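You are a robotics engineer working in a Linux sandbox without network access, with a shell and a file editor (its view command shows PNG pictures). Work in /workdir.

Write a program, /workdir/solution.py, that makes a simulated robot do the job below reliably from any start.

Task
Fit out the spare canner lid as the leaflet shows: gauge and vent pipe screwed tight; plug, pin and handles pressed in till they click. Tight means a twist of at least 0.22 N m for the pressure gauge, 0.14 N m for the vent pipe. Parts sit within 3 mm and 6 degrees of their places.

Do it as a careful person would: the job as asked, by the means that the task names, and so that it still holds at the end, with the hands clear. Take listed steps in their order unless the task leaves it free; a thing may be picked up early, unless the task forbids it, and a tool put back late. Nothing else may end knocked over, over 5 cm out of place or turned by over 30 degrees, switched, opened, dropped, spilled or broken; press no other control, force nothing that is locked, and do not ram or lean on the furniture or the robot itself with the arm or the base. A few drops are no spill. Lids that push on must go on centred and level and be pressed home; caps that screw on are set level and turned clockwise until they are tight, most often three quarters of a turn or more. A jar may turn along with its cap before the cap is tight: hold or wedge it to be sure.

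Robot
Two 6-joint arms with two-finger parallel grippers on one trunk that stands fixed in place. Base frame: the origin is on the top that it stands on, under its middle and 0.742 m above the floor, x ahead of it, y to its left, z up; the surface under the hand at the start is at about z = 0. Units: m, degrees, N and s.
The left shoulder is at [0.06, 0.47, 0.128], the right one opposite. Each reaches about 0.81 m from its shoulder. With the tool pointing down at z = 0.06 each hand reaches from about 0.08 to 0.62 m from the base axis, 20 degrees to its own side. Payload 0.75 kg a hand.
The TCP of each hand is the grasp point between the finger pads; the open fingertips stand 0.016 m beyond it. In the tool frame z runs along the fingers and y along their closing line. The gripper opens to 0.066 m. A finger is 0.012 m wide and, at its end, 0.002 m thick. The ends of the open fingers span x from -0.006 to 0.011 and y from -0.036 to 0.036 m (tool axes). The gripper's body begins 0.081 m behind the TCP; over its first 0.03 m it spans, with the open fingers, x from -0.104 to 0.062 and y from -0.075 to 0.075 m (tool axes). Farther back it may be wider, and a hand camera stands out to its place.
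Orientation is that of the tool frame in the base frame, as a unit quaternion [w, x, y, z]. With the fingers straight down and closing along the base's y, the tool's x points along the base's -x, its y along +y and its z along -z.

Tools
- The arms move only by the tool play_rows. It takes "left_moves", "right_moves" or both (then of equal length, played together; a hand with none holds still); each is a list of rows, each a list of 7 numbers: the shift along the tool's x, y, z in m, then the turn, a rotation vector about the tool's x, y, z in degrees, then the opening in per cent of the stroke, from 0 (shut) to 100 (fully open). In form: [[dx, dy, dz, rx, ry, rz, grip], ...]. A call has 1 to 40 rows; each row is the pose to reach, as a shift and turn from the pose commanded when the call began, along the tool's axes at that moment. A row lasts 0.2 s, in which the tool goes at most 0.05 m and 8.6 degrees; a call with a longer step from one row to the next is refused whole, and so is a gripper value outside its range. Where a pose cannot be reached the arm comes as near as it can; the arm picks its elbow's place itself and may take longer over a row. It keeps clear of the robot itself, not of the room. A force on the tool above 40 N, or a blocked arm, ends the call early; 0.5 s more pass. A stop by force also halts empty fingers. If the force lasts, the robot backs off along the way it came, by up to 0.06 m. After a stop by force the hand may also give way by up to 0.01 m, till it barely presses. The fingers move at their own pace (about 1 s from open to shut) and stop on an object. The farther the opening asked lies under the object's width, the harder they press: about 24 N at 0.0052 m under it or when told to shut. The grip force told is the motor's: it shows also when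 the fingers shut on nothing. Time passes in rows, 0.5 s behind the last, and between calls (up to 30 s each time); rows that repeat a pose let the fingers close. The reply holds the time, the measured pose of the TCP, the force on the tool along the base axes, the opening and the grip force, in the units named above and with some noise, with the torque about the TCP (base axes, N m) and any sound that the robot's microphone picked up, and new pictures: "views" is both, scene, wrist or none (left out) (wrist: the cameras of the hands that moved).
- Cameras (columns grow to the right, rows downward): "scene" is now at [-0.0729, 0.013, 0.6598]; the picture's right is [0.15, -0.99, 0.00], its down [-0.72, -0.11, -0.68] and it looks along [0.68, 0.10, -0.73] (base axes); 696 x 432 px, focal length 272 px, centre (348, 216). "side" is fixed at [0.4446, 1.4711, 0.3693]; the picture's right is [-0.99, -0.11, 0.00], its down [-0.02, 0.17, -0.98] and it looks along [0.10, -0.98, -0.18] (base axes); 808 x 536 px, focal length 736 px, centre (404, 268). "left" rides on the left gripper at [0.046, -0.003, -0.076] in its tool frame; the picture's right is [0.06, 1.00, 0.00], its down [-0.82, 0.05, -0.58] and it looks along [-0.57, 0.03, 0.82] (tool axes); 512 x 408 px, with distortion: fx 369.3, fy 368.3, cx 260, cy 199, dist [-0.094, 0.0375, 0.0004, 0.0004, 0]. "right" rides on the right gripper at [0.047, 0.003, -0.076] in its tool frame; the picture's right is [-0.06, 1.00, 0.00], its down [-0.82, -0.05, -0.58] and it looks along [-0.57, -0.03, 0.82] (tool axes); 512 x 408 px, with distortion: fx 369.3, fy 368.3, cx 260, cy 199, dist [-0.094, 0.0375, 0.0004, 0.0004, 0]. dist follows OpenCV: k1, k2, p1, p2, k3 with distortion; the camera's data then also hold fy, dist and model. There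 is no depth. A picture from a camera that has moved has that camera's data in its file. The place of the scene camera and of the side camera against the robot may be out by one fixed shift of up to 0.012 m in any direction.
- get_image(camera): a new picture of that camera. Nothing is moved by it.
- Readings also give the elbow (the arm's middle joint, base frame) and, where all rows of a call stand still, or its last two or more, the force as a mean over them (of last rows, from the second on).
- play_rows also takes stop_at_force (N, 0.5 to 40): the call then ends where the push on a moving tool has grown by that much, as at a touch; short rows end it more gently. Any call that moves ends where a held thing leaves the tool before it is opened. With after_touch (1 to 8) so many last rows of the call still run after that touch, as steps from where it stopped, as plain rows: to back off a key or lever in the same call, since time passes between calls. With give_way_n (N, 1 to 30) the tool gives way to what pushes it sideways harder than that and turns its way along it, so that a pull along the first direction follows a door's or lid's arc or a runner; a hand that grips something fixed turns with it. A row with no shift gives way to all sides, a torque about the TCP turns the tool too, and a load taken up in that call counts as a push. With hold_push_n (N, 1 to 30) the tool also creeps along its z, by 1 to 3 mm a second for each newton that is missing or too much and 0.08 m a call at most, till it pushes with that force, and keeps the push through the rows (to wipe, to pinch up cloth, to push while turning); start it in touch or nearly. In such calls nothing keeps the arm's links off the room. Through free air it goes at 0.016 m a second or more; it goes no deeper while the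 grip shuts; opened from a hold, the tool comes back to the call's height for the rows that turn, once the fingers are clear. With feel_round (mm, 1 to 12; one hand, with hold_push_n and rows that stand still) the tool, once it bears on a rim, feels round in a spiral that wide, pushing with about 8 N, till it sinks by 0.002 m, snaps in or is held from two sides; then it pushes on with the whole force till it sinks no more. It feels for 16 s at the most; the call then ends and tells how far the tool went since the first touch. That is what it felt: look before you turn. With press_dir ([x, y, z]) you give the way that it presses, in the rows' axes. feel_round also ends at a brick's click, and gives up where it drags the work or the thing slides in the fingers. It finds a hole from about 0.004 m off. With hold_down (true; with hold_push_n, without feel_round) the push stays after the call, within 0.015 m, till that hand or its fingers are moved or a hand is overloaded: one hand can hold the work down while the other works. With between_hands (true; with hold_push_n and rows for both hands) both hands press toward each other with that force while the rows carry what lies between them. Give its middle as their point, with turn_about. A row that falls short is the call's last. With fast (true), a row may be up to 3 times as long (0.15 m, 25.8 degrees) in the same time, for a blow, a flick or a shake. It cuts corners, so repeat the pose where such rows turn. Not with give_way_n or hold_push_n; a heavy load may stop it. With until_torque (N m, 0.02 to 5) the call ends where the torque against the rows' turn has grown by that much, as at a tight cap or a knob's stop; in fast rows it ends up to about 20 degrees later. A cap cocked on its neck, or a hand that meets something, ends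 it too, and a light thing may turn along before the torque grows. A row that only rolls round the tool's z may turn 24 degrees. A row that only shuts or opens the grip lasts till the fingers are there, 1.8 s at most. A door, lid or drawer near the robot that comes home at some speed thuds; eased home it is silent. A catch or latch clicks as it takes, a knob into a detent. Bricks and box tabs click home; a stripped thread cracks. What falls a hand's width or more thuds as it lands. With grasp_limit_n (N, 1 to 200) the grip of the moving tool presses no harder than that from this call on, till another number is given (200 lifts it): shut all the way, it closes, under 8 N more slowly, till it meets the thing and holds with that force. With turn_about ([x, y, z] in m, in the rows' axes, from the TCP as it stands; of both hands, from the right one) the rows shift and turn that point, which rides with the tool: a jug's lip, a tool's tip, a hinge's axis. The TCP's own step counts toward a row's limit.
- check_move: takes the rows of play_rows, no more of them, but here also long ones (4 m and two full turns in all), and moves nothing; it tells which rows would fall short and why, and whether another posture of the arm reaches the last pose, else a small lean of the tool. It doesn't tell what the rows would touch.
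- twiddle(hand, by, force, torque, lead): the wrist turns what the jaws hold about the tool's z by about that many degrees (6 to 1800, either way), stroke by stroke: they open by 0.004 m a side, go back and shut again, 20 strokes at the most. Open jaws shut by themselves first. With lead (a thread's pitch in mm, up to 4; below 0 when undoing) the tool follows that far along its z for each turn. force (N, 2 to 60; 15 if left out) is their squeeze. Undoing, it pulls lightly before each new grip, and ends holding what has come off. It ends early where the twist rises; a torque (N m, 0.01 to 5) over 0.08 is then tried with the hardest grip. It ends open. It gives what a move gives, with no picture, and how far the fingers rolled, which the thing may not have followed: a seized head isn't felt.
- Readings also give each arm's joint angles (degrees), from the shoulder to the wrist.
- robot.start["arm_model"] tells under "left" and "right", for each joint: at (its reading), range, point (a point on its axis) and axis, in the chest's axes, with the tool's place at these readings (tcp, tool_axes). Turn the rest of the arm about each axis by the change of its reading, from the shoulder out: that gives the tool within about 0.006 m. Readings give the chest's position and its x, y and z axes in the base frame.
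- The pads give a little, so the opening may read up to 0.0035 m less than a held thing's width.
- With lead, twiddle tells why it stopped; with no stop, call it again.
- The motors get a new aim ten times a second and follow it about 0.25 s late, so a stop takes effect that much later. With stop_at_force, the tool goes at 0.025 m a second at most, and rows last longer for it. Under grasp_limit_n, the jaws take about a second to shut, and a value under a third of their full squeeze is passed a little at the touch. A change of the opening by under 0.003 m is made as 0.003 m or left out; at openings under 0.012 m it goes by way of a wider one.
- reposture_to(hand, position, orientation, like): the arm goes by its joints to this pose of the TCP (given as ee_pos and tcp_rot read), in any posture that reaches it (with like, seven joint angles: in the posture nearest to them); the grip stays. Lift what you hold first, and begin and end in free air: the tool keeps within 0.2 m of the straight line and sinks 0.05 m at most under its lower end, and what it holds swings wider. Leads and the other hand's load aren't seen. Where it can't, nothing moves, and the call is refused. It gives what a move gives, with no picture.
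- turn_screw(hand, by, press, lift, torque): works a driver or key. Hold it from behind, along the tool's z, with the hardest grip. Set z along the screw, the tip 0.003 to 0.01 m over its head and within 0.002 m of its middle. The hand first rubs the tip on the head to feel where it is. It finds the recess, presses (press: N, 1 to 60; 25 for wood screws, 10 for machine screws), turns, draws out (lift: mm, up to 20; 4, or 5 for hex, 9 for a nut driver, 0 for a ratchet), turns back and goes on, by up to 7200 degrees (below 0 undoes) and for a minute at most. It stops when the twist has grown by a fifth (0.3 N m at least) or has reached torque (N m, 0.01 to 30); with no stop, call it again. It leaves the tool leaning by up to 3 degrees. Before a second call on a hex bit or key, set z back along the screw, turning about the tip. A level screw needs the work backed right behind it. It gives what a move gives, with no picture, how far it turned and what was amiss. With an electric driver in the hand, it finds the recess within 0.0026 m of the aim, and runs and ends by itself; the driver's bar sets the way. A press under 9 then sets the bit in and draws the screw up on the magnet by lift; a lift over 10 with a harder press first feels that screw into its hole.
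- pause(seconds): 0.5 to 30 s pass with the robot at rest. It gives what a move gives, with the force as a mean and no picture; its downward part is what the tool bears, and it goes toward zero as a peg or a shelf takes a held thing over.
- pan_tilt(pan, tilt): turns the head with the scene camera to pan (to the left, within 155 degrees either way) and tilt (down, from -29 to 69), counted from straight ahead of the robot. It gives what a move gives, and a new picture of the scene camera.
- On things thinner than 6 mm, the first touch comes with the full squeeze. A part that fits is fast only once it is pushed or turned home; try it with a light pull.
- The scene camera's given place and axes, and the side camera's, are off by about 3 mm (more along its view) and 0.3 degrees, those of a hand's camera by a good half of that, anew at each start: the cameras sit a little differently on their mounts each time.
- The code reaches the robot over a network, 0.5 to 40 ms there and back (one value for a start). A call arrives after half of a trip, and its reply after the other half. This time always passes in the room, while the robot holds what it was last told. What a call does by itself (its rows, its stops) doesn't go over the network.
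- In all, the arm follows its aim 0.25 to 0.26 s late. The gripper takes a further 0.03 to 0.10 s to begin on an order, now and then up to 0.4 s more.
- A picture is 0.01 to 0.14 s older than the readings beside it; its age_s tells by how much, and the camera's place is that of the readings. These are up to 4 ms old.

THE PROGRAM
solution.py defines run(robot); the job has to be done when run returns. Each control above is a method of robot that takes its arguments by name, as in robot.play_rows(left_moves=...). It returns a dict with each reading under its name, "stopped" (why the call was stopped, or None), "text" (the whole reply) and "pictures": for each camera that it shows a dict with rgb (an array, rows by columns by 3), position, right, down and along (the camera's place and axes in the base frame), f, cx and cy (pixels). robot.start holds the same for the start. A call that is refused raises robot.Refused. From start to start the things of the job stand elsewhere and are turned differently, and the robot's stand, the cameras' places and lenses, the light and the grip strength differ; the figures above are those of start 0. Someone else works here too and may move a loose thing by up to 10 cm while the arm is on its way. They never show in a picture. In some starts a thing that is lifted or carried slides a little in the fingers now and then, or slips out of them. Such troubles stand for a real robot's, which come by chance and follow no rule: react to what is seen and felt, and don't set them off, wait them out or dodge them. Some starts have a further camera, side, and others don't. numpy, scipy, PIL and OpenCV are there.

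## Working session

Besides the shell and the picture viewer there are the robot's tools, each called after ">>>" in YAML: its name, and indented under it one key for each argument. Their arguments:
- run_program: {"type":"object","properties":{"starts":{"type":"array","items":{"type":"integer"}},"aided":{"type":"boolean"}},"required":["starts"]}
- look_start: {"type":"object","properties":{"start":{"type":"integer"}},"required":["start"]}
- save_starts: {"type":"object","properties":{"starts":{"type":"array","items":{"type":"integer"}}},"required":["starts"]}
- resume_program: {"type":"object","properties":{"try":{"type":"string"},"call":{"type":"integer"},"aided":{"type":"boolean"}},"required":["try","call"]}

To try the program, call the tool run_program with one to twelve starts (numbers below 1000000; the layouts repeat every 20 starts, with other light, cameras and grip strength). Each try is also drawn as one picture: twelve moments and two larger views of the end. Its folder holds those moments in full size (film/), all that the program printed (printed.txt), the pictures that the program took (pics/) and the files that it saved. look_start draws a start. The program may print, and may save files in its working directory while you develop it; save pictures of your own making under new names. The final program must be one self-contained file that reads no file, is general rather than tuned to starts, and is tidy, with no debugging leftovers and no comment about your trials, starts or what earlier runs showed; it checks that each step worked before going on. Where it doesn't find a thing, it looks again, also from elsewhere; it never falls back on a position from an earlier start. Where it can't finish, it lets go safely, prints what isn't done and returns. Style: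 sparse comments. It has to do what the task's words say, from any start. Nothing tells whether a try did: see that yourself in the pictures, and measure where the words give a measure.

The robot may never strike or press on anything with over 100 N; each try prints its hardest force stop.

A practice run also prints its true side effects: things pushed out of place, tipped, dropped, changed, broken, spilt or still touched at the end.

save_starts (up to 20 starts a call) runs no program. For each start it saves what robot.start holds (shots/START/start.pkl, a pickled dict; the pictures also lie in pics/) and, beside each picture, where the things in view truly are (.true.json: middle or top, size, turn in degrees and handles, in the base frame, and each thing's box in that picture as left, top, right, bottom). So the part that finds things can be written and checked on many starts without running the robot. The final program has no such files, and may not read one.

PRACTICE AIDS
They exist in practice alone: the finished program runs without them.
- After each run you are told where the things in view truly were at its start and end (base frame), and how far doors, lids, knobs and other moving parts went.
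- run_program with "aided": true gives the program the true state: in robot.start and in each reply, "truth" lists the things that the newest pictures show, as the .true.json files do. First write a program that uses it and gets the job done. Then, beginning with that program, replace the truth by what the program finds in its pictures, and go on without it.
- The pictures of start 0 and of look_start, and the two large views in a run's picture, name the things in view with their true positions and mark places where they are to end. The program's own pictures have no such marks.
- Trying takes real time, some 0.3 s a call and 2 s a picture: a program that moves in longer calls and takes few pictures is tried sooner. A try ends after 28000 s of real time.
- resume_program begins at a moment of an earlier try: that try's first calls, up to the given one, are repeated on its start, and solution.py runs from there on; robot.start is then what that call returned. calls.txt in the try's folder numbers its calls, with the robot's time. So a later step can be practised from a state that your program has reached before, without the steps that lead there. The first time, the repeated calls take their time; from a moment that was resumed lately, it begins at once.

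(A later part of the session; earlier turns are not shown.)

```bash
cd /workdir; cat src/e_plan.py src/z_run.py; cat dev/main.py dev/mk.sh dev/mkres.sh dev/x1.py
```

```text
# ---------------------------------------------------------------- planning

FINGERTIP = np.array([4, 0, 16]) * MM


def hand_points(gap):
    """Points on the gripper in its tool frame, and the room that each should keep."""
    points = []
    for back in (0, 3, 6, 10, 15, 21, 28, 36, 45, 53, 61, 70):
        low, high = np.interp(back, (0, 68), (-1.1, -26)), np.interp(back, (0, 44, 61), (8.9, 17, 26))
        for x in np.linspace(low, high, 3 + back // 20):
            for y in (0.1 * max(back - 16, 0), 2 + 0.45 * min(back, 55)):
                points += [(x, sign * (y + gap / 2 / MM), 16 - back) for sign in (1, -1)]
    points += itertools.product((-20, 0, 20), np.linspace(-75, 75, 11), (-62,))
    points += itertools.product((-22, 22), np.linspace(-75, 75, 7), (-85, -111))
    points += itertools.product(np.linspace(-105, -40, 4), (-25, 0, 25), (-85, -135))
    points += itertools.product((32, 47, 62), (-22, 0, 22), (-72, -111))
    points = np.array(points) * MM
    return points, np.interp(points[:, 2], (-0.07, 0.016), (4 * MM, 0))


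def limb_points(arm, q):
    chain = [arm.base @ T for T in frames(q + arm.offset)]
    return np.vstack([np.linspace(chain[2][:3, 3], chain[4][:3, 3], 7), apply(chain[5], [(0, 0, -0.15)])])


def stand_solids(arm):
    stand = placed([disc(112, -128, -114), disc(72, -114, -55), disc(58, -55, 10)], arm.base)
    mast = [disc(55, 0, 75), disc(35, 0, 600).moved(shift((0.005, 0, 0.02)) @ spin(Y, -20))]
    return stand + placed(mast, arm.base @ inv(arm.shoulder))


def arm_solids(arm):
    chain = [arm.base @ T for T in frames(arm.q + arm.offset)]
    return [disc(60, 0, 310, x=15).moved(chain[1]), disc(50, -30, 340).moved(chain[2]),
            block(83, 75, -200, -65, x=-21).moved(chain[5]), block(25, 60, -65, 16).moved(chain[5])]


class Grasp:
    """A way to hold a part: the tool's pose in the part's frame, and what that costs."""

    def __init__(self, kind, index, azimuth, slant, depth):
        frame, self.width = kind.grips[index]
        self.key = index, slant, depth, 0 if kind.round else azimuth
        self.upright = slant == 0 and frame[2, 2] > 0.9 and frame[0, 3] == 0
        self.pad = np.array([0 if self.upright and kind.finish == 'screw' else 3, 0, 16 - depth]) * MM
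        self.frame = frame @ spin(Z, azimuth)
        self.T = self.frame @ spin(Y, 180 - slant) @ shift(-self.pad)
        self.squared = np.array([kind is not GAUGE or self.width < 0.05, False, True])
        self.opening = min(self.width + 14 * MM, STROKE)
        askew = abs(frame[2, 1]) * (kind is not HANDLE) * (1 + kind.round)
        self.cost = 2.5 / depth + 20 * abs(frame[0, 3]) + askew - 0.5 * self.upright

    def fits(self, gap):
        return -4.5 * MM < gap - self.width < 1.5 * MM


class Planner:
    """Chooses grasps, viewpoints and routes that the arm reaches and that touch nothing."""

    def __init__(self, job, arm, part=None):
        self.arm, self.part, self.scene = arm, part, job.scene(arm, part)
        self.kind, self.hands, self.grasps, self.pick_costs = part and part.kind, {}, [], {}

    def hand(self, gap):
        if gap not in self.hands:
            self.hands[gap] = hand_points(gap)
        return self.hands[gap]

    def room(self, tools, gap, extra=(), care=1):
        points, margins = self.hand(gap)
        return clearance(np.array([apply(T, points) for T in tools]), care * margins, self.scene + list(extra))

    def allowed(self, *tools, ask=True):
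        """Close to its own body the robot refuses some poses."""
        points, stand = self.hand(STROKE)[0], stand_solids(self.arm)
        return all(min(solid.distance(apply(T, points)).min() for solid in stand) > (0.055 if ask else 0.04)
                   or ask and self.arm.may_go(self.arm.joints(T, margin=-9)) for T in tools)

    def strain(self, tools, margin=4):
        """How awkward these tool poses are for the arm; None if it cannot take them one after another."""
        qs = [self.arm.joints(T, margin) for T in tools]
        if any(q is None for q in qs) or np.abs(np.diff(qs, axis=0)).max(initial=0) > 0.8:
            return None
        q = deg(qs[0])
        return ((angle(tools[0][:3, 2], -Z) / 50) ** 2 + (q[5] / 300) ** 2 + (q[3] / 150) ** 2
                + max(0, 55 - q[2]) ** 2 / 600 + max(0, 35 - q[4]) ** 2 / 400)

    def pick_poses(self, T, grasp):
        at = T @ grasp.T
        return [at, shift(Z * 0.035) @ at, at @ shift(-Z * 0.02), at @ shift(-Z * 0.045)]

    def pick_cost(self, T, grasp):
        key = T.tobytes(), grasp
        if key not in self.pick_costs:
            at, above, *back = self.pick_poses(T, grasp)
            own = placed(self.kind.shape, T)
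            room = min(self.room([at], grasp.width + 2 * MM), self.room([at], grasp.opening))
            fine = (room > 0.8 * MM and self.room([at, *back], grasp.opening, own) > 0.8 * MM
                    and self.room([at], grasp.width + 2 * MM, own) > -1.2 * MM
                    and clearance(limb_points(self.arm, self.arm.joints(at)), 0.05, self.scene) > 0
                    and self.allowed(at, above, back[-1], ask=T is self.part.T))
            self.pick_costs[key] = 0.8 * np.exp(-room / (2.5 * MM)) if fine else np.inf
        return self.pick_costs[key]

    def place_poses(self, T, grasp):
        at = T @ grasp.T
        return [at, shift(Z * (self.kind.entry + 0.02)) @ at, at @ shift(-Z * 0.04)]

    def best_place(self, places, grasp, held=False):
        """The cheapest place for the part in this grasp, as (cost, place); until it is held, with room to spare."""
        margin, care, needed = (1.5, 1, -1.5 * MM) if held else (4, 2, 0.5 * MM)
        options = [(self.strain(self.place_poses(T, grasp), margin), k) for k, T in enumerate(places)]
        best = np.inf, None
        for strain, k in sorted(option for option in options if option[0] is not None):
            if strain >= best[0]:
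                break
            at, above, back = self.place_poses(places[k], grasp)
            room = min(self.room([at, between(at, above, 0.5), above], grasp.width, care=care),
                       self.room([at, back], grasp.opening, care=care))
            cost = strain + 0.8 * np.exp(-max(room, needed) / (2.5 * MM))
            if room > needed and cost < best[0] and self.allowed(at, above, back):
                best = cost, places[k]
        return best

    def picks(self, T):
        """Reachable grasps of the part where it lies at T, the easiest first."""
        if not self.grasps:
            slants = [0, 180] + [s * a for s in (1, -1) for a in (12, 25, 33, 40, 47, 54, 62, 75, 90, 105, 120, 130, 140, 150, 165)]
            for index, (frame, _) in enumerate(self.kind.grips):
                azimuths = range(0, 360, 15 if self.kind.round and frame[2, 2] > 0.9 else 180)
                self.grasps += [Grasp(self.kind, index, *choice) for choice in itertools.product(azimuths, slants, (2.5, 4, 6, 9, 13))]
        tools = T @ np.array([grasp.T for grasp in self.grasps])
        tips = apply_all(tools, np.array([[-1, 0, 16], [9, 0, 16], [-104, 0, -81], [68, 0, -66]]) * MM)
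        fair = (tools[:, 2, 2] < -0.4) & (np.abs(tools[:, 2, 1]) < 0.68) & (tips[..., 2].min(1) > 0)
        found = []
        for grasp, tool in itertools.compress(zip(self.grasps, tools), fair):
            strain = None if self.arm.joints(tool) is None else self.strain(self.pick_poses(T, grasp))
            if strain is not None:
                again = sum(np.exp(-norm((tool - tried) * [2, 2, 2, 50]) ** 2) for tried in self.part.tried)
                found.append((strain + grasp.cost + 2 * tool[2, 1] ** 2 + again, grasp))
        return sorted(found, key=by_cost)

    def transfer(self, T, places, costs):
        """The best (cost, grasp) that takes the part from T to one of the places in one go."""
        best = np.inf, None
        for cost, grasp in self.picks(T):
            if cost >= best[0]:
                break
            if grasp.key not in costs:
                costs[grasp.key] = self.best_place(places, grasp)[0]
            if cost + costs[grasp.key] < best[0]:
                best = min(best, (cost + costs[grasp.key] + self.pick_cost(T, grasp), grasp), key=by_cost)
        return best

    def free_spots(self):
        """Roomy places on the board or on the table beside it."""
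        spots = np.array([(x, y * self.arm.sign, 0) for x in np.arange(-0.22, 0.145, 0.01) for y in np.arange(0.15, 0.455, 0.01)])
        off_board = BOARD[0].distance(spots + Z * 0.006)
        spots[off_board < 0, 2] = 0.012
        to_rim = np.where(off_board < 0, (BOARD[0].half - np.abs(apply(BOARD[0].back, spots)))[:, :2].min(1) + 0.01, off_board)
        room = np.min([to_rim] + [solid.distance(spots + Z * 0.008) for solid in self.scene if solid not in BOARD], 0)
        ease = np.minimum(room, self.kind.radius + 0.025) - 0.1 * np.abs(norm(spots - self.arm.base[:3, 3], axis=1) - 0.36)
        ease -= 0.3 * np.maximum(0.14 - np.min([solid.distance(spots) for solid in stand_solids(self.arm)], 0), 0)
        return [spots[k] for k in peaks(ease, spots, 0.08, 3) if room[k] > self.kind.radius + 4 * MM]

    def plan(self, seats):
        """A grasp that leads to the seats; with it, if that takes two goes, places to set the part down."""
        costs = {}
        best = *self.transfer(self.part.T, seats, costs), None
        movable = any(self.pick_cost(self.part.T, grasp) < 1 for _, grasp in self.picks(self.part.T))
        for rest in self.kind.rests if best[0] > 3.5 and movable else ():
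            yaws = [0] if self.kind.round and rest[2, 2] > 0.9 else range(0, 360, 30)
            stops = [shift(spot) @ spin(Z, yaw) @ rest for spot in self.free_spots() for yaw in yaws]
            onward = [min(self.transfer(T, seats, costs)[0], 20 + 5 * (abs(rest[2, 2] - self.part.T[2, 2]) < 0.3)) for T in stops]
            for allowed in (0.5, 1.5, 3):
                places = [T @ alike for T, cost in zip(stops, onward) if cost < min(onward) + allowed for alike in self.kind.alike]
                cost, grasp = self.transfer(self.part.T, places, {})
                best = min(best, (cost + min(onward, default=0) + allowed + 1, grasp, places), key=by_cost)
                if grasp:
                    break
        say('plan', self.kind.name, best[0], best[1] and best[1].key, 'direct' if best[2] is None else 'set down %s' % fmt(best[2][0]))  #D
        return best[1:]

    def route(self, goal, load=np.zeros((0, 3))):
        """Joint positions that lead to the goal through free air."""
        arm = self.arm
        points, margins = self.hand(round(arm.gap, 3))
        points, margins = np.vstack([points[::2], load]), np.r_[margins[::2], np.zeros(len(load))]

        def room(qs, wanted):
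            wanted = np.reshape(wanted, (-1, 1))
            return min(clearance(np.array([apply(arm.tool(q), points) for q in qs]), margins + wanted, self.scene),
                       clearance(np.array([limb_points(arm, q) for q in qs]), 0.045 + wanted, self.scene))

        ends = [room([q], 0) - 2 * MM for q in (arm.q, goal)]

        def free(a, b):
            qs = np.linspace(a, b, 2 + int(np.abs(b - a).max() / rad(5)))
            tips = np.array([arm.tool(q)[:3, 3] for q in qs])
            wanted = [least + ample * norm(tips - arm.tool(q)[:3, 3], axis=1) / 0.07 for least, q in zip(ends, (arm.q, goal))]
            return room(qs, np.minimum(np.minimum(*wanted), ample)) > 0

        def ways_out(q):
            T = arm.tool(q)
            ways = [arm.joints(shift(Z * up) @ T @ shift(-Z * back), margin=1)
                    for up, back in ((0.03, 0), (0.07, 0), (0.12, 0), (0, 0.04), (0.04, 0.05), (0.1, 0.05))]
            ways += [q + rad([0, -lift, 0.35 * lift, 0, 0, 0]) for lift in (8, 16, 26, 38)]
            return [q] + [way for way in ways if way is not None and way[1] > rad(-45)
                          and np.abs(way - q).max() < 1.2 and free(q, way)]

        for ample in (0.018, 0.008) if self.allowed(arm.tool(goal)) else ():
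            if free(arm.q, goal):
                return [goal]
            ways = [[arm.q, a, b, goal] for a, b in itertools.product(ways_out(arm.q), ways_out(goal))]
            for stops in sorted(ways, key=lambda stops: np.abs(np.diff(stops, axis=0)[:, :5]).max(1).sum()):
                if free(*stops[1:3]):
                    return stops[1:]
        return None

    def viewpoints(self, point, radius):
        """Routes, each from where the arm then is, to see a point from well separated directions."""
        options, rays = [], []
        for yaw, pitch, far in itertools.product(range(0, 360, 20), (-25, -5, 15), (1, 1.25, 1.6)):
            T = self.arm.aimed_at(point, yaw, pitch, (0.15 + radius) * far)
            q, eye = self.arm.joints(T), (T @ self.arm.mount)[:3, 3]
            if q is not None and not covered(self.scene, [point + (radius + 0.01) * unit(eye - point)], eye)[0]:
                options.append((q, T, unit(eye - point), far))
        while options:
            worth = [min([60] + [angle(ray, other) for other in rays]) - 40 * far
                     - 5 * np.abs(q - self.arm.q).max() + 10 * ray[2] for q, _, ray, far in options]
            q, T, ray, _ = options.pop(int(np.argmax(worth)))
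            stops = T[2, 3] > point[2] + 0.045 and self.room([T], STROKE) > 0.02 and self.route(q)
            if stops:
                rays.append(ray)
                yield stops

    def overviews(self, spots, turn):
        """Joint positions from which, between them, the camera sees these spots from above."""
        arm, sight, options = self.arm, self.arm.sight, []
        inner = cv2.erode(sight.free.astype(np.uint8), np.ones((37, 37), np.uint8)) > 0
        for spot, yaw, pitch in itertools.product(spots[::len(spots) // 30 + 1], range(turn, 360, 60), (-22, 5)):
            T = arm.aimed_at(spot, yaw, pitch, 0.29)
            q, camera = arm.joints(T), T @ arm.mount
            if q is not None and abs(q[5]) < rad(125):
                local, rays = apply(inv(camera), spots), camera[:3, 3] - spots
                shown = sight.lookup(inner, sight.project(local)) & (local[:, 2] > 0.1) & (norm(rays, axis=1) < 0.38)
                options.append((q, T, shown & (unit(rays)[:, 2] > 0.6) & ~covered(self.scene, spots, camera[:3, 3])))
        chosen, unseen = [], np.ones(len(spots), bool)
        while options:
            q, T, shown = options.pop(int(np.argmax([(option[2] & unseen).sum() for option in options])))
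            if (shown & unseen).sum() < 3:
                break
            if self.room([T], STROKE) > 0.025 and clearance(limb_points(arm, q), 0.07, self.scene) > 0:
                chosen.append(q)
                unseen &= ~shown
        return sorted(chosen, key=lambda q: -arm.sign * q[0])




def run(robot):
    robot = Counting(robot); seed_lid(robot)  #D
    job = Job(robot)
    try:
        job.run()
    except (Lost, *job.faults) as fault:
        print('Stopped:', fault)
    finally:
        job.stand_clear()
        save_log(job.arms, robot.start)  #D
    missing = [part.kind.name for part in job.parts if not part.done]
    print('Not done: ' + ', '.join(missing) if missing else 'The lid is fitted out.')
def steps(job,ks):
    skip=set()
    for k in ks:
        if k in skip: continue
        TRUTH['late']=0; TRUTH['until']=max(a.reply['time_s'] for a in job.arms.values())+1300
        try: mark(job,'before %d'%k); job.fit_out(job.parts[k]) if k<10 else job.inspect()
        except (Lost,*job.faults) as e:
            say('GAVE UP',k,e); TRUTH['late']=1; job.stand_clear(); skip|={0:{1},2:{3,4,5},3:{4,5},4:{5}}.get(k,set())|{10}
    TRUTH['late']=1; job.stand_clear()
    say('ALL DONE' if all(p.done for p in job.parts) else 'NOT DONE',[k for k,p in enumerate(job.parts) if not p.done])
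def run(robot):
    robot=Counting(robot); seed_lid(robot); job=Job(robot)
    try:
        for arm in job.arms.values(): arm.swing(arm.parking)
        for arm in job.arms.values(): job.calibrate(arm)
        job.find_leaflet(); steps(job,range(11))
    finally: save_log(job.arms,robot.start)
#!/bin/bash
cd /workdir; cat src/[a-y]_*.py dev/logger.py > dev/core.py; cat dev/core.py "$@" > solution.py; python3 -c "import ast;ast.parse(open('solution.py').read())"
#!/bin/bash
# mkres.sh run k [order]
cd /workdir; (cat dev/main.py; echo "RUN='$1'; NAME='before $2'; ORDER=[$3]"; cat dev/res.py) > /tmp/res.py; dev/mk.sh /tmp/res.py; grep "MARK before $2" runs/$1/log.txt
def run(robot):
    now=robot.start; robot=Counting(robot); job=thaw(robot,'041_start89','before 7'); a=job.arms['right']
    a.read(now); a.opening=0; a.lose_aim()
    def st(n): print(n,fmt(a.tool()),a.force,a.reply['stopped'],a.reply['time_s'])
    st('start'); print(now['text'][:400])
    a.play([a.aim + rad([0, 0.8, 0, 0, 0, 0])], may_stop=True, stop_at_force=0.5); st('stop'); print(a.reply['text'][:300])
    a.push(1); st('push1')
    a.fingers(0.029); st('open')
    job.withdraw(a,0.029); st('withdrawn')
```

```bash
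cd /workdir; sed -n 1,330p src/f_job.py
```

```text
# ---------------------------------------------------------------- the job

class Wrench:
    """A hand that stands over a part on its stud and turns it, stroke by stroke, with the last joint."""

    def __init__(self, job, arm, part):
        self.arm, self.part, kind = arm, part, part.kind
        grasp = part.grasp = Grasp(kind, 0, 0, 0, 4.5 if kind.round else 13)
        grasp.opening = grasp.width + 9 * MM if kind.round else STROKE
        postures = [q for q in (arm.joints(part.T @ spin(Z, a) @ grasp.T) for a in (0, 180)) if q is not None]
        if not postures:
            raise Trouble('out of reach')
        self.posture, self.square, planner = postures[0][:5], deg(postures[0][5]), Planner(job, arm, part)
        runs = itertools.groupby(range(-168, 169, 4), lambda roll: planner.room([self.over(roll)], grasp.opening) > 3.5 * MM)
        window = max((list(run) for free, run in runs if free), key=len, default=[])
        if len(window) < (5 if kind.round else 55):
            raise Trouble('no room to turn it')
        self.low, self.high = window[0], window[-1]
        say('window', self.low, self.high)  #D
        arm.fingers(grasp.opening)
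        job.go(arm, arm.joints(self.over(self.first_roll(), 0.042), margin=0))
        arm.slide(self.over(self.first_roll(), 0.022), step=0.006)

    def over(self, roll, height=0.0):
        return shift(Z * height) @ self.arm.tool(np.r_[self.posture, rad(roll)])

    def first_roll(self):
        return self.low + (0 if self.part.kind.round else (self.square - self.low) % 180)

    def take_hold(self, roll):
        arm, grasp = self.arm, self.part.grasp
        if abs(deg(arm.q[5]) - roll) > 3 or not arm.opening:
            arm.fingers(grasp.opening)
            if not self.part.kind.round:
                arm.slide(self.over(deg(arm.q[5]), 0.022), step=0.008)
            arm.roll(roll, 20)
        if (arm.tool() - self.over(roll))[2, 3] > 4 * MM:
            arm.slide(self.over(roll), step=0.004)
        arm.settle(self.over(roll), within=(0.8, 0.8, 1), tilt=2, tries=5)
        arm.fingers(0)
        self.square = deg(arm.q[5])
        if not grasp.fits(arm.gap):
            raise Trouble('missed')

    def turned(self):
        by = deg(self.arm.q[5]) - self.square
        self.part.T, self.square = self.part.T @ spin(Z, -by), self.square + by
        return by

    def tighten(self):
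        """The joint's own friction shows in the torque, so a good deal more than needed is asked for."""
        arm, needed = self.arm, self.part.kind.torque
        total, wanted, least = 0, 2 * needed + 0.08, needed + 0.15
        while total < 1500:
            self.take_hold(self.first_roll())
            stopped = arm.roll(self.high, 7, may_stop=True, until_torque=needed + 0.07)
            most = arm.torque
            for _ in range(5 * stopped):
                if most > wanted or arm.aim[5] > rad(self.high + 2) or not arm.holds():
                    break
                arm.play([arm.aim + ROLL * rad(2)] * 2)
                most = max(most, arm.torque)
                say('    step', deg(arm.q[5]), arm.torque)  #D
            total += max(self.turned(), 20)
            say('  stroke', total, arm.tool()[:3, 3] * 1e3, most, arm.gap * 1e3)  #D
            if not self.part.grasp.fits(arm.gap):
                raise Trouble('the fingers slid off')
            if most > wanted:
                return
            if most > least:
                wanted = max(wanted - 0.04, least)
        raise Trouble('it does not get tight')


class Job:
    def __init__(self, robot):
        self.faults = Trouble, robot.Refused
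        self.arms = {side: Arm(robot, side) for side in ('left', 'right')}
        self.lid, self.leaflet = np.eye(4), behind_leaflet(12, 70)
        self.weight = Part(WEIGHT, 'left', (0, 72, 73.2))
        self.parts = [Part(WASHER, 'right', (0, 0, 56.4), holder=(100, -310, 22)),
                      Part(GAUGE, 'right', (0, 0, 60.4)),
                      Part(VENT, 'left', (0, 72, 55.3), holder=(110, 235, 32)),
                      self.weight,
                      Part(RING, 'left', (0, 72, 77.3), holder=(25, 235, 23.5)),
                      Part(RING, 'left', (0, 72, 84.3), holder=(25, 320, 23.5)),
                      Part(PLUG, 'right', (0, -72, 54.4)),
                      Part(PIN, 'right', (-72, 0, 54.3)),
                      Part(HANDLE, 'left', (0, 160.4, 28.2)),
                      Part(HANDLE, 'right', (0, -160.4, 28.2))]

    # the scene, and getting about in it

    def other(self, arm):
        return self.arms['right' if arm.side == 'left' else 'left']

    def clicks(self):
        return sum(arm.clicks for arm in self.arms.values())

    def known(self, without=None):
        solids = BOARD + HOLDERS + placed(LID, self.lid) + [s for arm in self.arms.values() for s in stand_solids(arm)]
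        return solids + [solid for part in self.parts if part is not without for solid in part.solids()]

    def scene(self, arm, without=None):
        """Everything that this arm has to keep clear of."""
        return self.known(without) + self.leaflet + arm_solids(self.other(arm))

    def seat(self, part):
        seat = self.lid @ part.seat
        if part.kind is RING:
            seat[:2, 3] = self.weight.middle()[:2]
        return seat

    def go(self, arm, q, held=None):
        load = np.zeros((0, 3)) if held is None else apply(held.in_hand, held.kind.hull[::3])
        stops = None if q is None else Planner(self, arm, held).route(q, load)
        if stops is None:
            raise Trouble('no free way')
        arm.swing(*stops)

    def park(self, arm):
        if np.abs(arm.q - arm.parking).max() > rad(4):
            self.go(arm, arm.parking)

    def use(self, side):
        self.park(self.other(self.arms[side]))
        return self.arms[side]

    def use_nearer(self, part):
        part.side = min(self.arms, key=lambda side: norm(self.arms[side].base[:3, 3] - part.middle()))
        return self.use(part.side)

    # looking

    def calibrate(self, arm):
        g = arm.sign
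        plan = [((0, 0.04 * g, 0.04), -60 * g, -5, 0.33), ((0, 0.06 * g, 0.04), -10 * g, -15, 0.25),
                ((0, 0.16 * g, 0.03), 10 * g, 10, 0.24), ((0, 0.06 * g, 0.04), -75 * g, 25, 0.24),
                ((0, 0.07 * g, 0.04), -120 * g, -15, 0.23), ((0, 0.14 * g, 0.03), -170 * g, 0, 0.25)]
        for point, yaw, pitch, distance in plan * 2:
            q = arm.joints(arm.aimed_at(np.array(point), yaw, pitch, distance if arm.sightings else 0.33))
            if q is None or len(arm.sightings) == len(plan):
                continue
            arm.swing(q)
            view = arm.look()
            if not arm.sightings:
                arm.sight, (arm.finger_info, arm.finger_pull) = view, view.mount_from_fingers()
            fit = locate(LID, view, *((0.02, 3) if arm.sightings else (0.13, 12)))
            note_view('cal', view, quality=fit.quality)  #D
            if fit.quality > 0.42:
                arm.calibrate(view, fit)
        arm.swing(arm.parking)
        if len(arm.sightings) < 3:
            raise Trouble('cannot find the lid')

    def find_leaflet(self):
        """Parts may lie close beside the leaflet; until its corner is seen it gets a wide berth."""
        views, known = self.look_round(self.use('right'), np.array([0.19, 0, 0.03]), 0.1), self.known()
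        fits = [Fit(LEAFLET, on_table(locate(LEAFLET, view, 0.048, 3, known).T), views,
                    spread((10, 10, 0.3), (0.05, 0.05, 2)), (16, 10, 6, 4, 3, 2), known) for view in views]
        fit = max(fits, key=lambda fit: fit.quality, default=None)
        say('leaflet', fit and fit.quality, fit and fit.count, fit and apply(fit.T, (0.19, 0.01, 0)) * 1e3)  #D
        if fit and fit.quality > 0.6 and fit.count > 150:
            self.leaflet = placed(behind_leaflet(6, 8), fit.T)

    def recognise(self, part, views, spot, expected=None):
        """The best fit of a part near a spot; its quality counts colour and support too."""
        kind, known = part.kind, self.known(part)
        twins = [other.middle() for other in self.parts if other.kind is kind and other is not part and other.T is not None]
        guesses = [expected] if expected is not None else search(kind, views, spot, known)
        if kind is HANDLE and expected is None:
            guesses += [T @ shift(2 * kind.middle) @ spin(X, 180) for T in guesses[:3]]
        reaches = (10, 8, 6, 4, 3, 2, 2) if kind.radius > 0.03 else (6, 4, 3, 2, 2)
        fits = [Fit(kind.shape, T, views, spread(8, 15), reaches, known, slop=1) for T in guesses]
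        for fit in fits:
            fit.T = tidy(kind, fit.T)
            middle = apply(fit.T, kind.middle)
            apart = [norm(middle - twin) for twin in twins] + [solid.distance(middle) for solid in self.leaflet]
            fit.quality = merit(kind, fit, views, known) * (min(apart) > 3.5 * MM)
        return max(fits, key=lambda fit: fit.quality)

    def survey(self, side, wanted, more):
        """Look over one side from above; every loose part there gets leads to where it may lie."""
        arm = self.use(side)
        more = more if arm.surveys else 0

        def area(step):
            grid = itertools.product(np.arange(-0.225 - more, 0.255 + more, step), np.arange(0.015 - more, 0.47 + more, step))
            spots = np.array([(x, y * arm.sign, 0.02 if np.hypot(x, y) > 0.125 else 0.06) for x, y in grid])
            clear = np.min([solid.distance(spots) for solid in self.leaflet + stand_solids(arm)], 0) > 0.015
            return spots[clear & (np.hypot(*spots.T[:2]) > (0 if more else 0.145))]

        views, spots = [], area(0.004)
        for q in Planner(self, arm).overviews(area(0.03), (0, 30, 15, 45)[arm.surveys % 4]):
            stops = Planner(self, arm).route(q)
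            if stops:
                arm.swing(*stops)
                arm.fingers(STROKE)
                views.append(arm.look())
                note_view('survey', views[-1])  #D
        arm.surveys += 1
        loose = [part for part in self.parts if part is wanted or part.side == side and not part.placed]
        for part in loose:
            part.leads, part.T = part.holder if part.T is None else [part.middle()], None
        if wanted.tried:
            wanted.leads = wanted.leads + [apply(self.seat(wanted), wanted.kind.middle)]
        for part in sorted(loose, key=lambda part: (CLEAREST_FIRST.index(part.kind), part is wanted)):
            self.sight(part, views, spots)

    def sight(self, part, views, spots):
        kind, fits = part.kind, []
        marked = [solid for solid in self.known() if solid.half[0] < 0.08 or solid.T[2, 3] < 0.01 and solid.cylinder]
        for spot in part.leads + blobs(kind, views, marked, spots, 3 + 2 * (kind not in (PLUG, PIN))):
            near = [view for view in views if view.shows(spot)]
            near.sort(key=lambda view: norm(view.T[:3, 3] - spot) - view.shows(spot + kind.hull[::5] - kind.middle).mean())
            fits += [self.recognise(part, near[:3], spot)] if near else []
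            if len(near) > 1 and fits[-1].quality > 0.7:
                break
        fits = sorted((fit for fit in fits if fit.quality > 0.38), key=lambda fit: -fit.quality)[:3]
        part.T, part.leads = fits[0].T if fits else None, [apply(fit.T, kind.middle) for fit in fits]
        say('sight', kind.name, np.array([fit.quality for fit in fits]), part.T is not None and part.middle() * 1e3)  #D

    def look_round(self, arm, spot, radius):
        views = []
        for stops in itertools.islice(Planner(self, arm).viewpoints(spot, radius), 3):
            arm.swing(*stops)
            arm.fingers(STROKE)
            views.append(arm.look())
            note_view('round', views[-1], point=spot)  #D
        return views

    def track_lid(self, views, reach=0.03):
        """The lid may slide on its board, and what is fitted to it goes along. Tells whether it was found."""
        hiding = [solid for part in self.parts for solid in part.solids()]
        hiding += [solid for part in self.parts if part.in_hand is not None
                   for solid in placed(part.kind.shape, self.arms[part.side].tool() @ part.in_hand)]

        def fitted(T):
            return Fit(LID, T, views, spread((3, 3, 0.02), (0.01, 0.01, 1)), (8, 6, 4, 3, 2), hiding, slop=0.05, spacing=5)

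        fits = [fitted(self.lid)]
        if fits[0].count < 50:
            return True
        if fits[0].quality < 0.52:
            fits += [fitted(on_table(locate(placed(LID, self.lid), view, reach, 15, hiding).T) @ self.lid) for view in views]
        fit = max(fits, key=lambda fit: fit.quality - np.abs(untwist(inv(self.lid) @ fit.T)) @ [1, 1, 0, 0, 0, 0.1] * 0.12 / reach)
        say('lid', np.array([f.quality for f in fits]), fit.count, fit.T, lid_truth(views[0].arm))  #D
        if fit.quality < 0.38 + 5 / (fit.count + 1):
            return False
        for part in self.parts:
            if part.done:
                part.T = fit.T @ inv(self.lid) @ part.T
        self.lid = fit.T
        return True

    def find_lid(self, arm, held=None):
        """Look for the lid from farther off."""
        for yaw in (-60, -100, -20):
            self.go(arm, arm.joints(arm.aimed_at(np.array([0, 0.04 * arm.sign, 0.04]), yaw * arm.sign, -5, 0.33)), held)
            if self.track_lid([arm.look()], 0.12):
                return
        raise Trouble('cannot find the lid')

    def examine(self, part, spot, least=0.42):
        """Look at a spot closely from three sides; tells whether the part is there."""
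        if abs(spot[1]) > 0.19:
            part.side = 'left' if spot[1] > 0 else 'right'
        views = self.look_round(self.use(part.side), spot, part.kind.radius)
        if not views:
            return False
        fits = []
        if part.placed:
            if not self.track_lid(views):
                self.find_lid(self.arms[part.side])
            fits.append(self.recognise(part, views, spot, part.T))
        if not fits or fits[0].quality < 0.55:
            fits.append(self.recognise(part, views, spot))
        fit = max(fits, key=lambda fit: fit.quality)
        note('fit', T=fit.T, kind=part.kind.name, n=len(views))  #D
        say('examine', part.kind.name, len(views), np.array([f.quality for f in fits]), apply(fit.T, part.kind.middle) * 1e3, truth_of(self.arms[part.side], part, fit.T))  #D
        if fit.quality < least:
            part.T, part.placed = None, False
            return False
        part.T, part.views = fit.T, views
        if part.kind is GAUGE and dial_side(fit.T, views) > 0:
            part.T = fit.T @ spin(Z, 180)
        for other in self.parts:
            if other is not part and other.T is not None and not other.done and norm(other.middle() - spot) < 0.04 + other.kind.radius:
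                fit = self.recognise(other, views, other.middle())
                other.T = fit.T if fit.quality > 0.4 else None
        return True

    def find(self, part):
        """Find a part exactly: where it was last seen, else by looking over the table again."""
        own, far = part.side, self.other(self.arms[part.side]).side
        part.leads = ([] if part.T is None else [part.middle()]) + part.leads[1:]
        for side, more in ((None, 0), (own, 0.05), (own, 0.05), (far, 0.05), (own, 0.15), (far, 0.15), (own, 0.1)):
            if side:
                self.survey(side, part, more)
            while part.leads:
                if self.examine(part, part.leads.pop(0), 0.42 if part.placed or more > 0.05 else 0.5):
                    part.leads = []
                    return
        raise Lost('cannot find the ' + part.kind.name)

    def seated(self, part, drop=None):
        off, drop = inv(self.seat(part)) @ part.T, part.kind.drop if drop is None else drop
        say('off', off, angle(off[:3, 2], Z)) if part.placed else 0  #D
        mm, degrees = (2.5, 5) if part.kind is WEIGHT else (3.8, 8)
        return (norm(off[:2, 3]) < mm * MM and -4 * MM < off[2, 3] < drop + 3.2 * MM
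                and angle(off[:3, 2], Z) < degrees and (part.kind is not HANDLE or abs(off[1, 0]) < 0.12))

    # handling

    def pick(self, part, grasp):
        arm, kind = self.arms[part.side], part.kind
        part.tried.append(part.T @ grasp.T)
        arm.fingers(grasp.opening)
        self.go(arm, arm.joints(part.T @ grasp.T @ shift(-Z * 0.045)))
        view, known = arm.look(), self.known(part)
        alone = Fit(kind.shape, part.T, [view], spread(1.5, 2), (8, 6, 4, 3, 2), known)
        both = Fit(kind.shape, part.T, part.views + [view] * 2, spread(3, 5), others=known, slop=1.5)
        note_view('pre', view, T=alone.T, kind=kind.name)  #D
        say('pre', alone.quality, alone.count, both.quality, inv(part.T) @ alone.T, inv(part.T) @ both.T)  #D
        if alone.count > 30 and (alone.quality < 0.3 or norm(apply(alone.T, kind.middle) - part.middle()) > 5 * MM):
            raise Trouble('it has moved')
        part.T, part.grasp = both.T, grasp
        at = part.T @ grasp.T
        arm.slide(at @ shift(-Z * 0.012), step=0.008)
        arm.settle(at @ shift(-Z * 0.012), grasp.pad, within=(1.2, 1.2, 2), tilt=1.5, tries=4)
```

```bash
cd /workdir; sed -n 331,610p src/f_job.py; cat dev/off.py dev/ed.py
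```

```text
        arm.slide(at, step=0.003)
        arm.settle(at, grasp.pad, within=(0.7, 0.7, 0.7), tries=6)
        part.taken_at, part.taken_from, part.clicks = arm.tool(), part.T, self.clicks()
        say('at', inv(at) @ arm.tool())  #D
        if norm(apply(part.taken_at, grasp.pad) - apply(at, grasp.pad)) > 3 * MM:
            raise Trouble('something is in the way')
        arm.fingers(0)
        say('grip', inv(at) @ arm.tool(), arm.gap * 1e3, grasp.width * 1e3, arm.reply[arm.side + '_grip_force'])  #D
        if not grasp.fits(arm.gap):
            raise Trouble('missed')
        arm.slide(shift(Z * 0.014) @ part.taken_at, step=0.005)
        if part.placed and (arm.tool() - part.taken_at)[2, 3] < 4 * MM:
            raise Trouble('it is stuck')
        arm.slide(shift(Z * 0.035) @ part.taken_at, step=0.005)
        gripped = inv(part.taken_at) @ part.T
        part.in_hand, part.T, part.placed = gripped, None, False
        self.check_hold(part)
        if norm((part.in_hand - gripped) @ grasp.frame[:, 3]) > 6.5 * MM:
            raise Trouble('it is sliding out of the fingers')

    def check_hold(self, part):
        """See how the part sits in the fingers now. The pads keep it centred and square to them."""
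        arm, grasp = self.arms[part.side], part.grasp
        view = arm.look()
        if not grasp.fits(arm.gap):
            raise Trouble('it slipped')
        held = part.in_hand @ grasp.frame
        held = shift(-Y * held[1, 3]) @ held @ pose(rot(rotvec(turn_onto(Y, held[1, :3])) * grasp.squared))
        shape, guess = placed(part.kind.shape, inv(grasp.frame)), arm.tool() @ held
        prior = spread((1.5, 0.3, 1.5), np.where(grasp.squared, 0.2, 3))
        ray = np.r_[unit(apply(inv(guess), view.T[:3, 3])), 0, 0, 0]

        def fitted(reach, x=0, z=0, pitch=0, depth=1.0):
            fit = Fit(shape, guess @ shift(np.array([x, 0, z]) * MM) @ spin(Y, pitch), [view],
                      prior + np.outer(ray, ray) / (depth * MM) ** 2, (reach, min(reach, 6), 4, 3, 2))
            change = untwist(inv(guess) @ fit.T)
            return fit.quality - 8 * norm(change[:3]) - 12 * abs(change @ ray) - 0.2 * norm(change[3:]), fit

        fits = [fitted(reach, depth=depth) for reach in (4, 8, 16) for depth in (0.1, 1)]
        if max(fits, key=by_cost)[0] < 0.6:
            fits += [fitted(12, pitch=pitch) for pitch in (-24, -12, 12, 24)]
            fits += [fitted(12, x, z) for x, z in itertools.product((-5, 0, 5), repeat=2)]
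        fit = max(fits, key=by_cost)[1]
        note('guess', held=held, frame=grasp.frame, squared=grasp.squared)  #D
        part.in_hand = inv(arm.tool()) @ (fit.T if fit.quality > 0.25 else guess) @ inv(grasp.frame)
        note_view('held', view, T=arm.tool() @ part.in_hand, kind=part.kind.name)  #D
        say('held', fit.quality, fit.count, inv(guess) @ fit.T, arm.gap * 1e3, truth_of(arm, part, arm.tool() @ part.in_hand))  #D
        return view

    def hover(self, part, places):
        """Bring a held part over the handiest of the places; returns that place and the view of it."""
        arm = self.arms[part.side]
        for _ in range(4):
            grasp = copy.copy(part.grasp)
            grasp.T = inv(part.in_hand)
            place = Planner(self, arm, part).best_place(places, grasp, held=True)[1]
            if place is None:
                break
            self.go(arm, arm.joints(shift(Z * (part.kind.entry + 0.02)) @ place @ grasp.T, margin=0), part)
            view = self.check_hold(part)
            change = untwist(grasp.T @ part.in_hand)
            if norm(change[:3]) < 4 * MM and norm(change[3:]) < rad(5):
                return place, view
        raise Trouble('it sits badly in the fingers')

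    def lower(self, part, target, gate):
        """Let a held part down, lined up exactly as it passes the gate; tells if it got through."""
        arm, entry, tip = self.arms[part.side], part.kind.entry, part.in_hand[:3, 3]

        def at(height):
            return shift(Z * height) @ target @ inv(part.in_hand)

        def height():
            return (arm.tool() @ part.in_hand - target)[2, 3]

        stages = [(entry + 4 * MM, 0.8)]
        if gate:
            stages += [(gate + 4 * MM, 0.6), (gate + 1.5 * MM, 0.45)][int(gate >= entry):]
        for h, within in stages:
            arm.slide(at(h), step=0.004)
            arm.settle(at(h), tip, within=(within, within, 0.9), tries=8)
            say('  settled', inv(target) @ arm.tool() @ part.in_hand)  #D
        for h in np.linspace(h, -3 * MM if gate else -1.5 * MM, 2 + int(h / 0.003))[1:]:
            arm.slide(at(h), step=0.002, touching=True)
            say('  to', h * 1e3, inv(target) @ arm.tool() @ part.in_hand)  #D
            if height() < 0.8 * MM or height() - h > (4.5 if abs(height() - gate) < 2.5 * MM else 7) * MM:
                break
        arm.relax()
        through = max(3 * MM, gate - 6 * MM if not part.kind.finish else 0) if gate else 6 * MM
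        if height() > through and gate and part.kind not in (WASHER, RING):
            arm.feel()
            say('  felt', inv(target) @ arm.tool() @ part.in_hand)  #D
        return height() < through

    def line_up(self, part, view, target):
        """The target as this hand's camera sees it now, or None if the lid has moved."""
        assembly = placed(LID, self.lid) + [solid for other in self.parts if other.done for solid in other.solids()]
        held = placed(part.kind.shape, view.arm.tool() @ part.in_hand)
        fit = Fit(assembly, np.eye(4), [view], spread(0.5, 0.15), others=held)
        aside = (apply(fit.T, target[:3, 3]) - target[:3, 3]) * [1, 1, 0]
        say('aside', fit.quality, fit.count, aside * 1e3)  #D
        if fit.quality > 0.4 and fit.count > 60:
            return shift(aside) @ target
        before = self.seat(part)
        if not self.track_lid([view]):
            self.find_lid(view.arm, part)
            return None
        return target if norm((self.seat(part) - before)[:3, 3]) < 2 * MM else None

    def put(self, part, places):
        """Set a held part down in one of the places, or without any, on its seat."""
        arm, kind = self.arms[part.side], part.kind
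        gate = 0 if places else kind.entry
        if gate and kind is RING:
            gate = (self.weight.T - self.seats(part)[0])[2, 3] + WEIGHT_SHOULDER
        for attempt in range(5):
            target, view = self.hover(part, places or self.seats(part))
            if gate:
                target = self.line_up(part, view, target)
                if target is None:
                    continue
                target = shift(apply(spin(Z, 100 * attempt), X) * 1.2 * MM * (attempt > 1)) @ target
            if self.lower(part, target, gate):
                part.T, part.in_hand, part.placed = arm.tool() @ part.in_hand, None, not places
                return self.withdraw(arm, part.grasp.opening)
            arm.slide(shift(Z * (kind.entry + 0.02)) @ target @ inv(part.in_hand), step=0.004)
        raise Trouble('it does not go on')

    def withdraw(self, arm, opening):
        arm.fingers(opening)
        for way in (-arm.tool()[:3, 2], Z):
            with contextlib.suppress(*self.faults):
                return arm.slide(shift(way * 0.04) @ arm.tool(), step=0.006)

    def put_back(self, part):
        """Take a held part back to where it came from, or else let it down where it is."""
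        arm = self.arms[part.side]
        was, now = (apply(T, part.kind.hull)[:, 2].min() for T in (part.taken_from, part.taken_at @ part.in_hand))
        back = shift(Z * max(was - now, 0)) @ part.taken_at
        try:
            if norm((arm.tool() - back)[:2, 3]) > 0.01:
                arm.slide(shift(Z * 0.02) @ arm.tool(), step=0.005)
                self.go(arm, arm.joints(shift(Z * 0.035) @ back, margin=0), part)
            arm.slide(shift(Z * MM) @ back, step=0.003)
        except self.faults:
            for _ in range(3 * arm.holds()):
                arm.push(2)
        arm.relax()
        part.T = arm.tool() @ part.in_hand

    def recover(self, part):
        """After a mishap: put back what the hand still holds, let go and back off."""
        arm = self.arms[part.side]
        arm.relax()
        if part.in_hand is not None and arm.holds():
            self.put_back(part)
        part.in_hand = None
        if arm.holds() or Planner(self, arm).room([arm.tool()], STROKE) < 0.02:
            self.withdraw(arm, min(arm.gap + 12 * MM, STROKE) if arm.holds() else arm.opening)

    def press(self, part):
        """Press a part home with the shut fingers, harder and harder until it clicks."""
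        arm = self.use_nearer(part)
        planner, top = Planner(self, arm, part), apply(part.T, 2 * part.kind.middle)
        tools = [shift(top) @ facing(yaw) @ shift(-FINGERTIP) for yaw in range(0, 360, 20)]
        costs = [(planner.strain([T, shift(Z * 0.03) @ T]), T) for T in tools if planner.room([T], 0) > 4 * MM]
        at = min((option for option in costs if option[0] is not None), key=by_cost, default=(0, None))[1]
        if at is None:
            raise Trouble('no room to press it')
        arm.fingers(0)
        self.go(arm, arm.joints(shift(Z * 0.03) @ at))
        arm.slide(shift(Z * 3 * MM) @ at, step=0.006)
        arm.settle(shift(Z * 3 * MM) @ at, FINGERTIP, within=(0.8, 0.8, 1.5), tilt=2, tries=6)
        for force in (10, 17, 24, 30, 30):
            arm.push(force)
            say('  push', force, inv(at) @ arm.tool(), arm.force)  #D
            if self.clicks() > part.clicks:
                break
        arm.push(1)
        self.withdraw(arm, 0)
        if self.clicks() == part.clicks:
            raise Trouble('it does not click')

    def screw(self, part):
        """Turn a part that stands on its stud until it is tight, and see that it went down."""
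        arm, seat = self.use_nearer(part), self.seat(part)
        part.T = seat @ spin(Z, yaw_of(inv(seat) @ part.T))
        Wrench(self, arm, part).tighten()
        self.withdraw(arm, part.grasp.opening)
        if not (self.examine(part, part.middle()) and self.seated(part, drop=0)):
            raise Trouble('it is not screwed down')

    def seats(self, part):
        """Where the part may be let go on the lid."""
        headings = (0, 180) if part.kind is HANDLE else range(0, 360, 15)
        if part.kind is GAUGE and part.turned_right:
            headings = [GAUGE_HEADING]
        return [shift(Z * part.kind.drop) @ self.seat(part) @ spin(Z, a) for a in headings]

    def move(self, part):
        """Take the part to its seat, or else to where it can be grasped better."""
        for side in (part.side, self.other(self.arms[part.side]).side):
            planner = Planner(self, self.use(side), part)
            for part.turned_right in (True, False) if part.kind is GAUGE and len(part.tried) < 7 else (False,):
                grasp, places = planner.plan(self.seats(part))
                if grasp:
                    part.side = side
                    self.pick(part, grasp)
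                    return self.put(part, places)
        raise Trouble('no way to grasp it')

    def fit_out(self, part):
        """Look at the part and do what it needs next, until it is fitted."""
        trouble = None
        for _ in range(16):
            try:
                if trouble:
                    self.recover(part)
                    trouble = None
                self.find(part)
                if self.seated(part):
                    part.placed = True
                    if part.kind.finish:
                        getattr(self, part.kind.finish)(part)
                    part.done, part.views = True, []
                    return
                self.move(part)
            except self.faults as fault:
                trouble = fault
                say('TROUBLE', part.kind.name, fault)  #D
        if trouble:
            self.recover(part)
        raise Lost(f'could not fit the {part.kind.name}: {trouble or "it does not stay in its place"}')

    def inspect(self):
        """Look over the finished lid; a part that seems out of place is looked at closely."""
        for side in self.arms:
            arm = self.use(side)
            views = self.look_round(arm, np.array([0, 0.09 * arm.sign, 0.06]), 0.08)
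            self.track_lid(views)
            for part in self.parts:
                if part.kind not in (WASHER, VENT) and (part.seat[1, 3] > 0) == (side == 'left'):
                    fit = self.recognise(part, views, part.middle(), part.T)
                    moved = norm(apply(fit.T, part.kind.middle) - part.middle())
                    say('inspect', part.kind.name, fit.quality, fit.count, inv(self.seat(part)) @ fit.T)  #D
                    if fit.quality < 0.35 or moved > 3 * MM:
                        part.done = self.examine(part, part.middle()) and self.seated(part)

    def run(self):
        for arm in self.arms.values():
            arm.swing(arm.parking)
        for arm in self.arms.values():
            self.calibrate(arm)
        self.find_leaflet()
        for _ in range(3):
            for part in self.parts:
                if not part.done:
                    mark(self, 'before %d' % self.parts.index(part))  #D
                    self.fit_out(part)
            mark(self, 'before 10')  #D
            self.inspect()
            if all(part.done for part in self.parts):
                return

    def stand_clear(self):
        """Put down whatever is held and take both hands away from the work."""
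        for part in self.parts:
            if part.in_hand is not None:
                with contextlib.suppress(*self.faults):
                    self.recover(part)
        for arm, attempt in itertools.product(self.arms.values(), range(3)):
            with contextlib.suppress(*self.faults):
                if arm.holds() or attempt and np.abs(arm.q - arm.parking).max() > rad(4):
                    arm.relax()
                    self.withdraw(arm, min(arm.gap + 12 * MM, STROKE))
                self.park(arm)
import sys,pickle,glob,time; sys.path.insert(0,'/workdir/dev')
from core import *
np.set_printoptions(suppress=True,linewidth=220,precision=4)
class Fake:
    Refused=KeyError
    def __init__(s,start): s.start=start
def _may(a,q):
    P=apply(frames(q)[-1],hand_points(.04)[0]); return disc(100,-140,-55).distance(P).min()>.015
Arm.may_go=_may
def load(run):
    d=pickle.load(open(f'/workdir/runs/{run}/log.pkl','rb')); arms={s:Arm(Fake(d['start']),s) for s in ('left','right')}
    for s,a in arms.items(): a.adopt(d['errors'][s])
    return d,arms
def view(e,arms):
    a=arms[e['side']]; a.q=e['q']; a.gap=e['gap']; return View(a,e['pic'])
def show(x): return (np.array(x)*[1e3,1e3,1e3,57.3,57.3,57.3]).round(1)
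def overlay(v,items,sc=2,crop=None,flip=True,sp=3):
    im=cv2.resize(v.rgb[...,::-1],None,fx=sc,fy=sc,interpolation=cv2.INTER_CUBIC)
    for k,(shape,T) in enumerate(items):
        _,uv,_,_,seen=v.sample(shape,T,sp)
        for u in uv[seen]: cv2.circle(im,tuple(((u+.5)*sc*8-4).round().astype(int)),5,[(0,255,0),(255,0,255),(255,255,0),(0,0,255)][k%4],-1,cv2.LINE_AA,3)
    if crop is not None:
        (u,w),h=crop; h=int(h*sc); u=int(np.clip(u,0,511)*sc); w=int(np.clip(w,0,407)*sc); im=cv2.copyMakeBorder(im,h,h,h,h,0)[w:w+2*h,u:u+2*h]
    return im[::-1,::-1].copy() if flip else im
def sheet(ims,cols,out='/workdir/view/a.png'):
    h=max(i.shape[0] for i in ims); w=max(i.shape[1] for i in ims); rows=(len(ims)+cols-1)//cols
    M=np.zeros((rows*h,cols*w,3),np.uint8)
    for k,i in enumerate(ims): M[k//cols*h:k//cols*h+i.shape[0],k%cols*w:k%cols*w+i.shape[1]]=i
    cv2.imwrite(out,M)
def label(im,t): cv2.putText(im,t,(3,12),0,0.42,(0,255,0),1); return im
def state(run,name):
    d=pickle.load(open(f'/workdir/runs/{run}/log.pkl','rb')); job=thaw(Fake(d['start']),run,name); return d,job
def worst(pl,q,gap,load=np.zeros((0,3))):
    pts,mg=hand_points(gap); pts=np.vstack([pts,load]); mg=np.r_[mg,np.zeros(len(load))]; P=apply(pl.arm.tool(q),pts); L=limb_points(pl.arm,q)
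    a=min(((s.distance(P)-mg).min(),k,(s.distance(P)-mg).argmin()) for k,s in enumerate(pl.scene)); b=min(((s.distance(L)-.045).min(),k) for k,s in enumerate(pl.scene))
    return 'hand %.1f pt %s solid %s %s | limb %.1f %s'%(a[0]*1e3,fmt(pts[a[2]]*1e3),fmt(pl.scene[a[1]].T[:3,3]*1e3),fmt(pl.scene[a[1]].half*1e3),b[0]*1e3,fmt(pl.scene[b[1]].T[:3,3]*1e3))
def sub(f,a,b,n=1):
    f='/workdir/'+(f if '/' in f else {'a':'src/a_math.py','b':'src/b_shapes.py','c':'src/c_vision.py','d':'src/d_arm.py','e':'src/e_plan.py','f':'src/f_job.py'}[f])
    s=open(f).read(); assert s.count(a)>=1,(f,a); assert n==0 or s.count(a)==1,('many',a); open(f,'w').write(s.replace(a,b))
def cut(f,a,b,new):
    f='/workdir/'+(f if '/' in f else {'a':'src/a_math.py','b':'src/b_shapes.py','c':'src/c_vision.py','d':'src/d_arm.py','e':'src/e_plan.py','f':'src/f_job.py'}[f])
    s=open(f).read(); assert s.count(a)==1,(s.count(a),a); i=s.index(a); j=s.index(b,i) if b else len(s); open(f,'w').write(s[:i]+new+s[j:])
```

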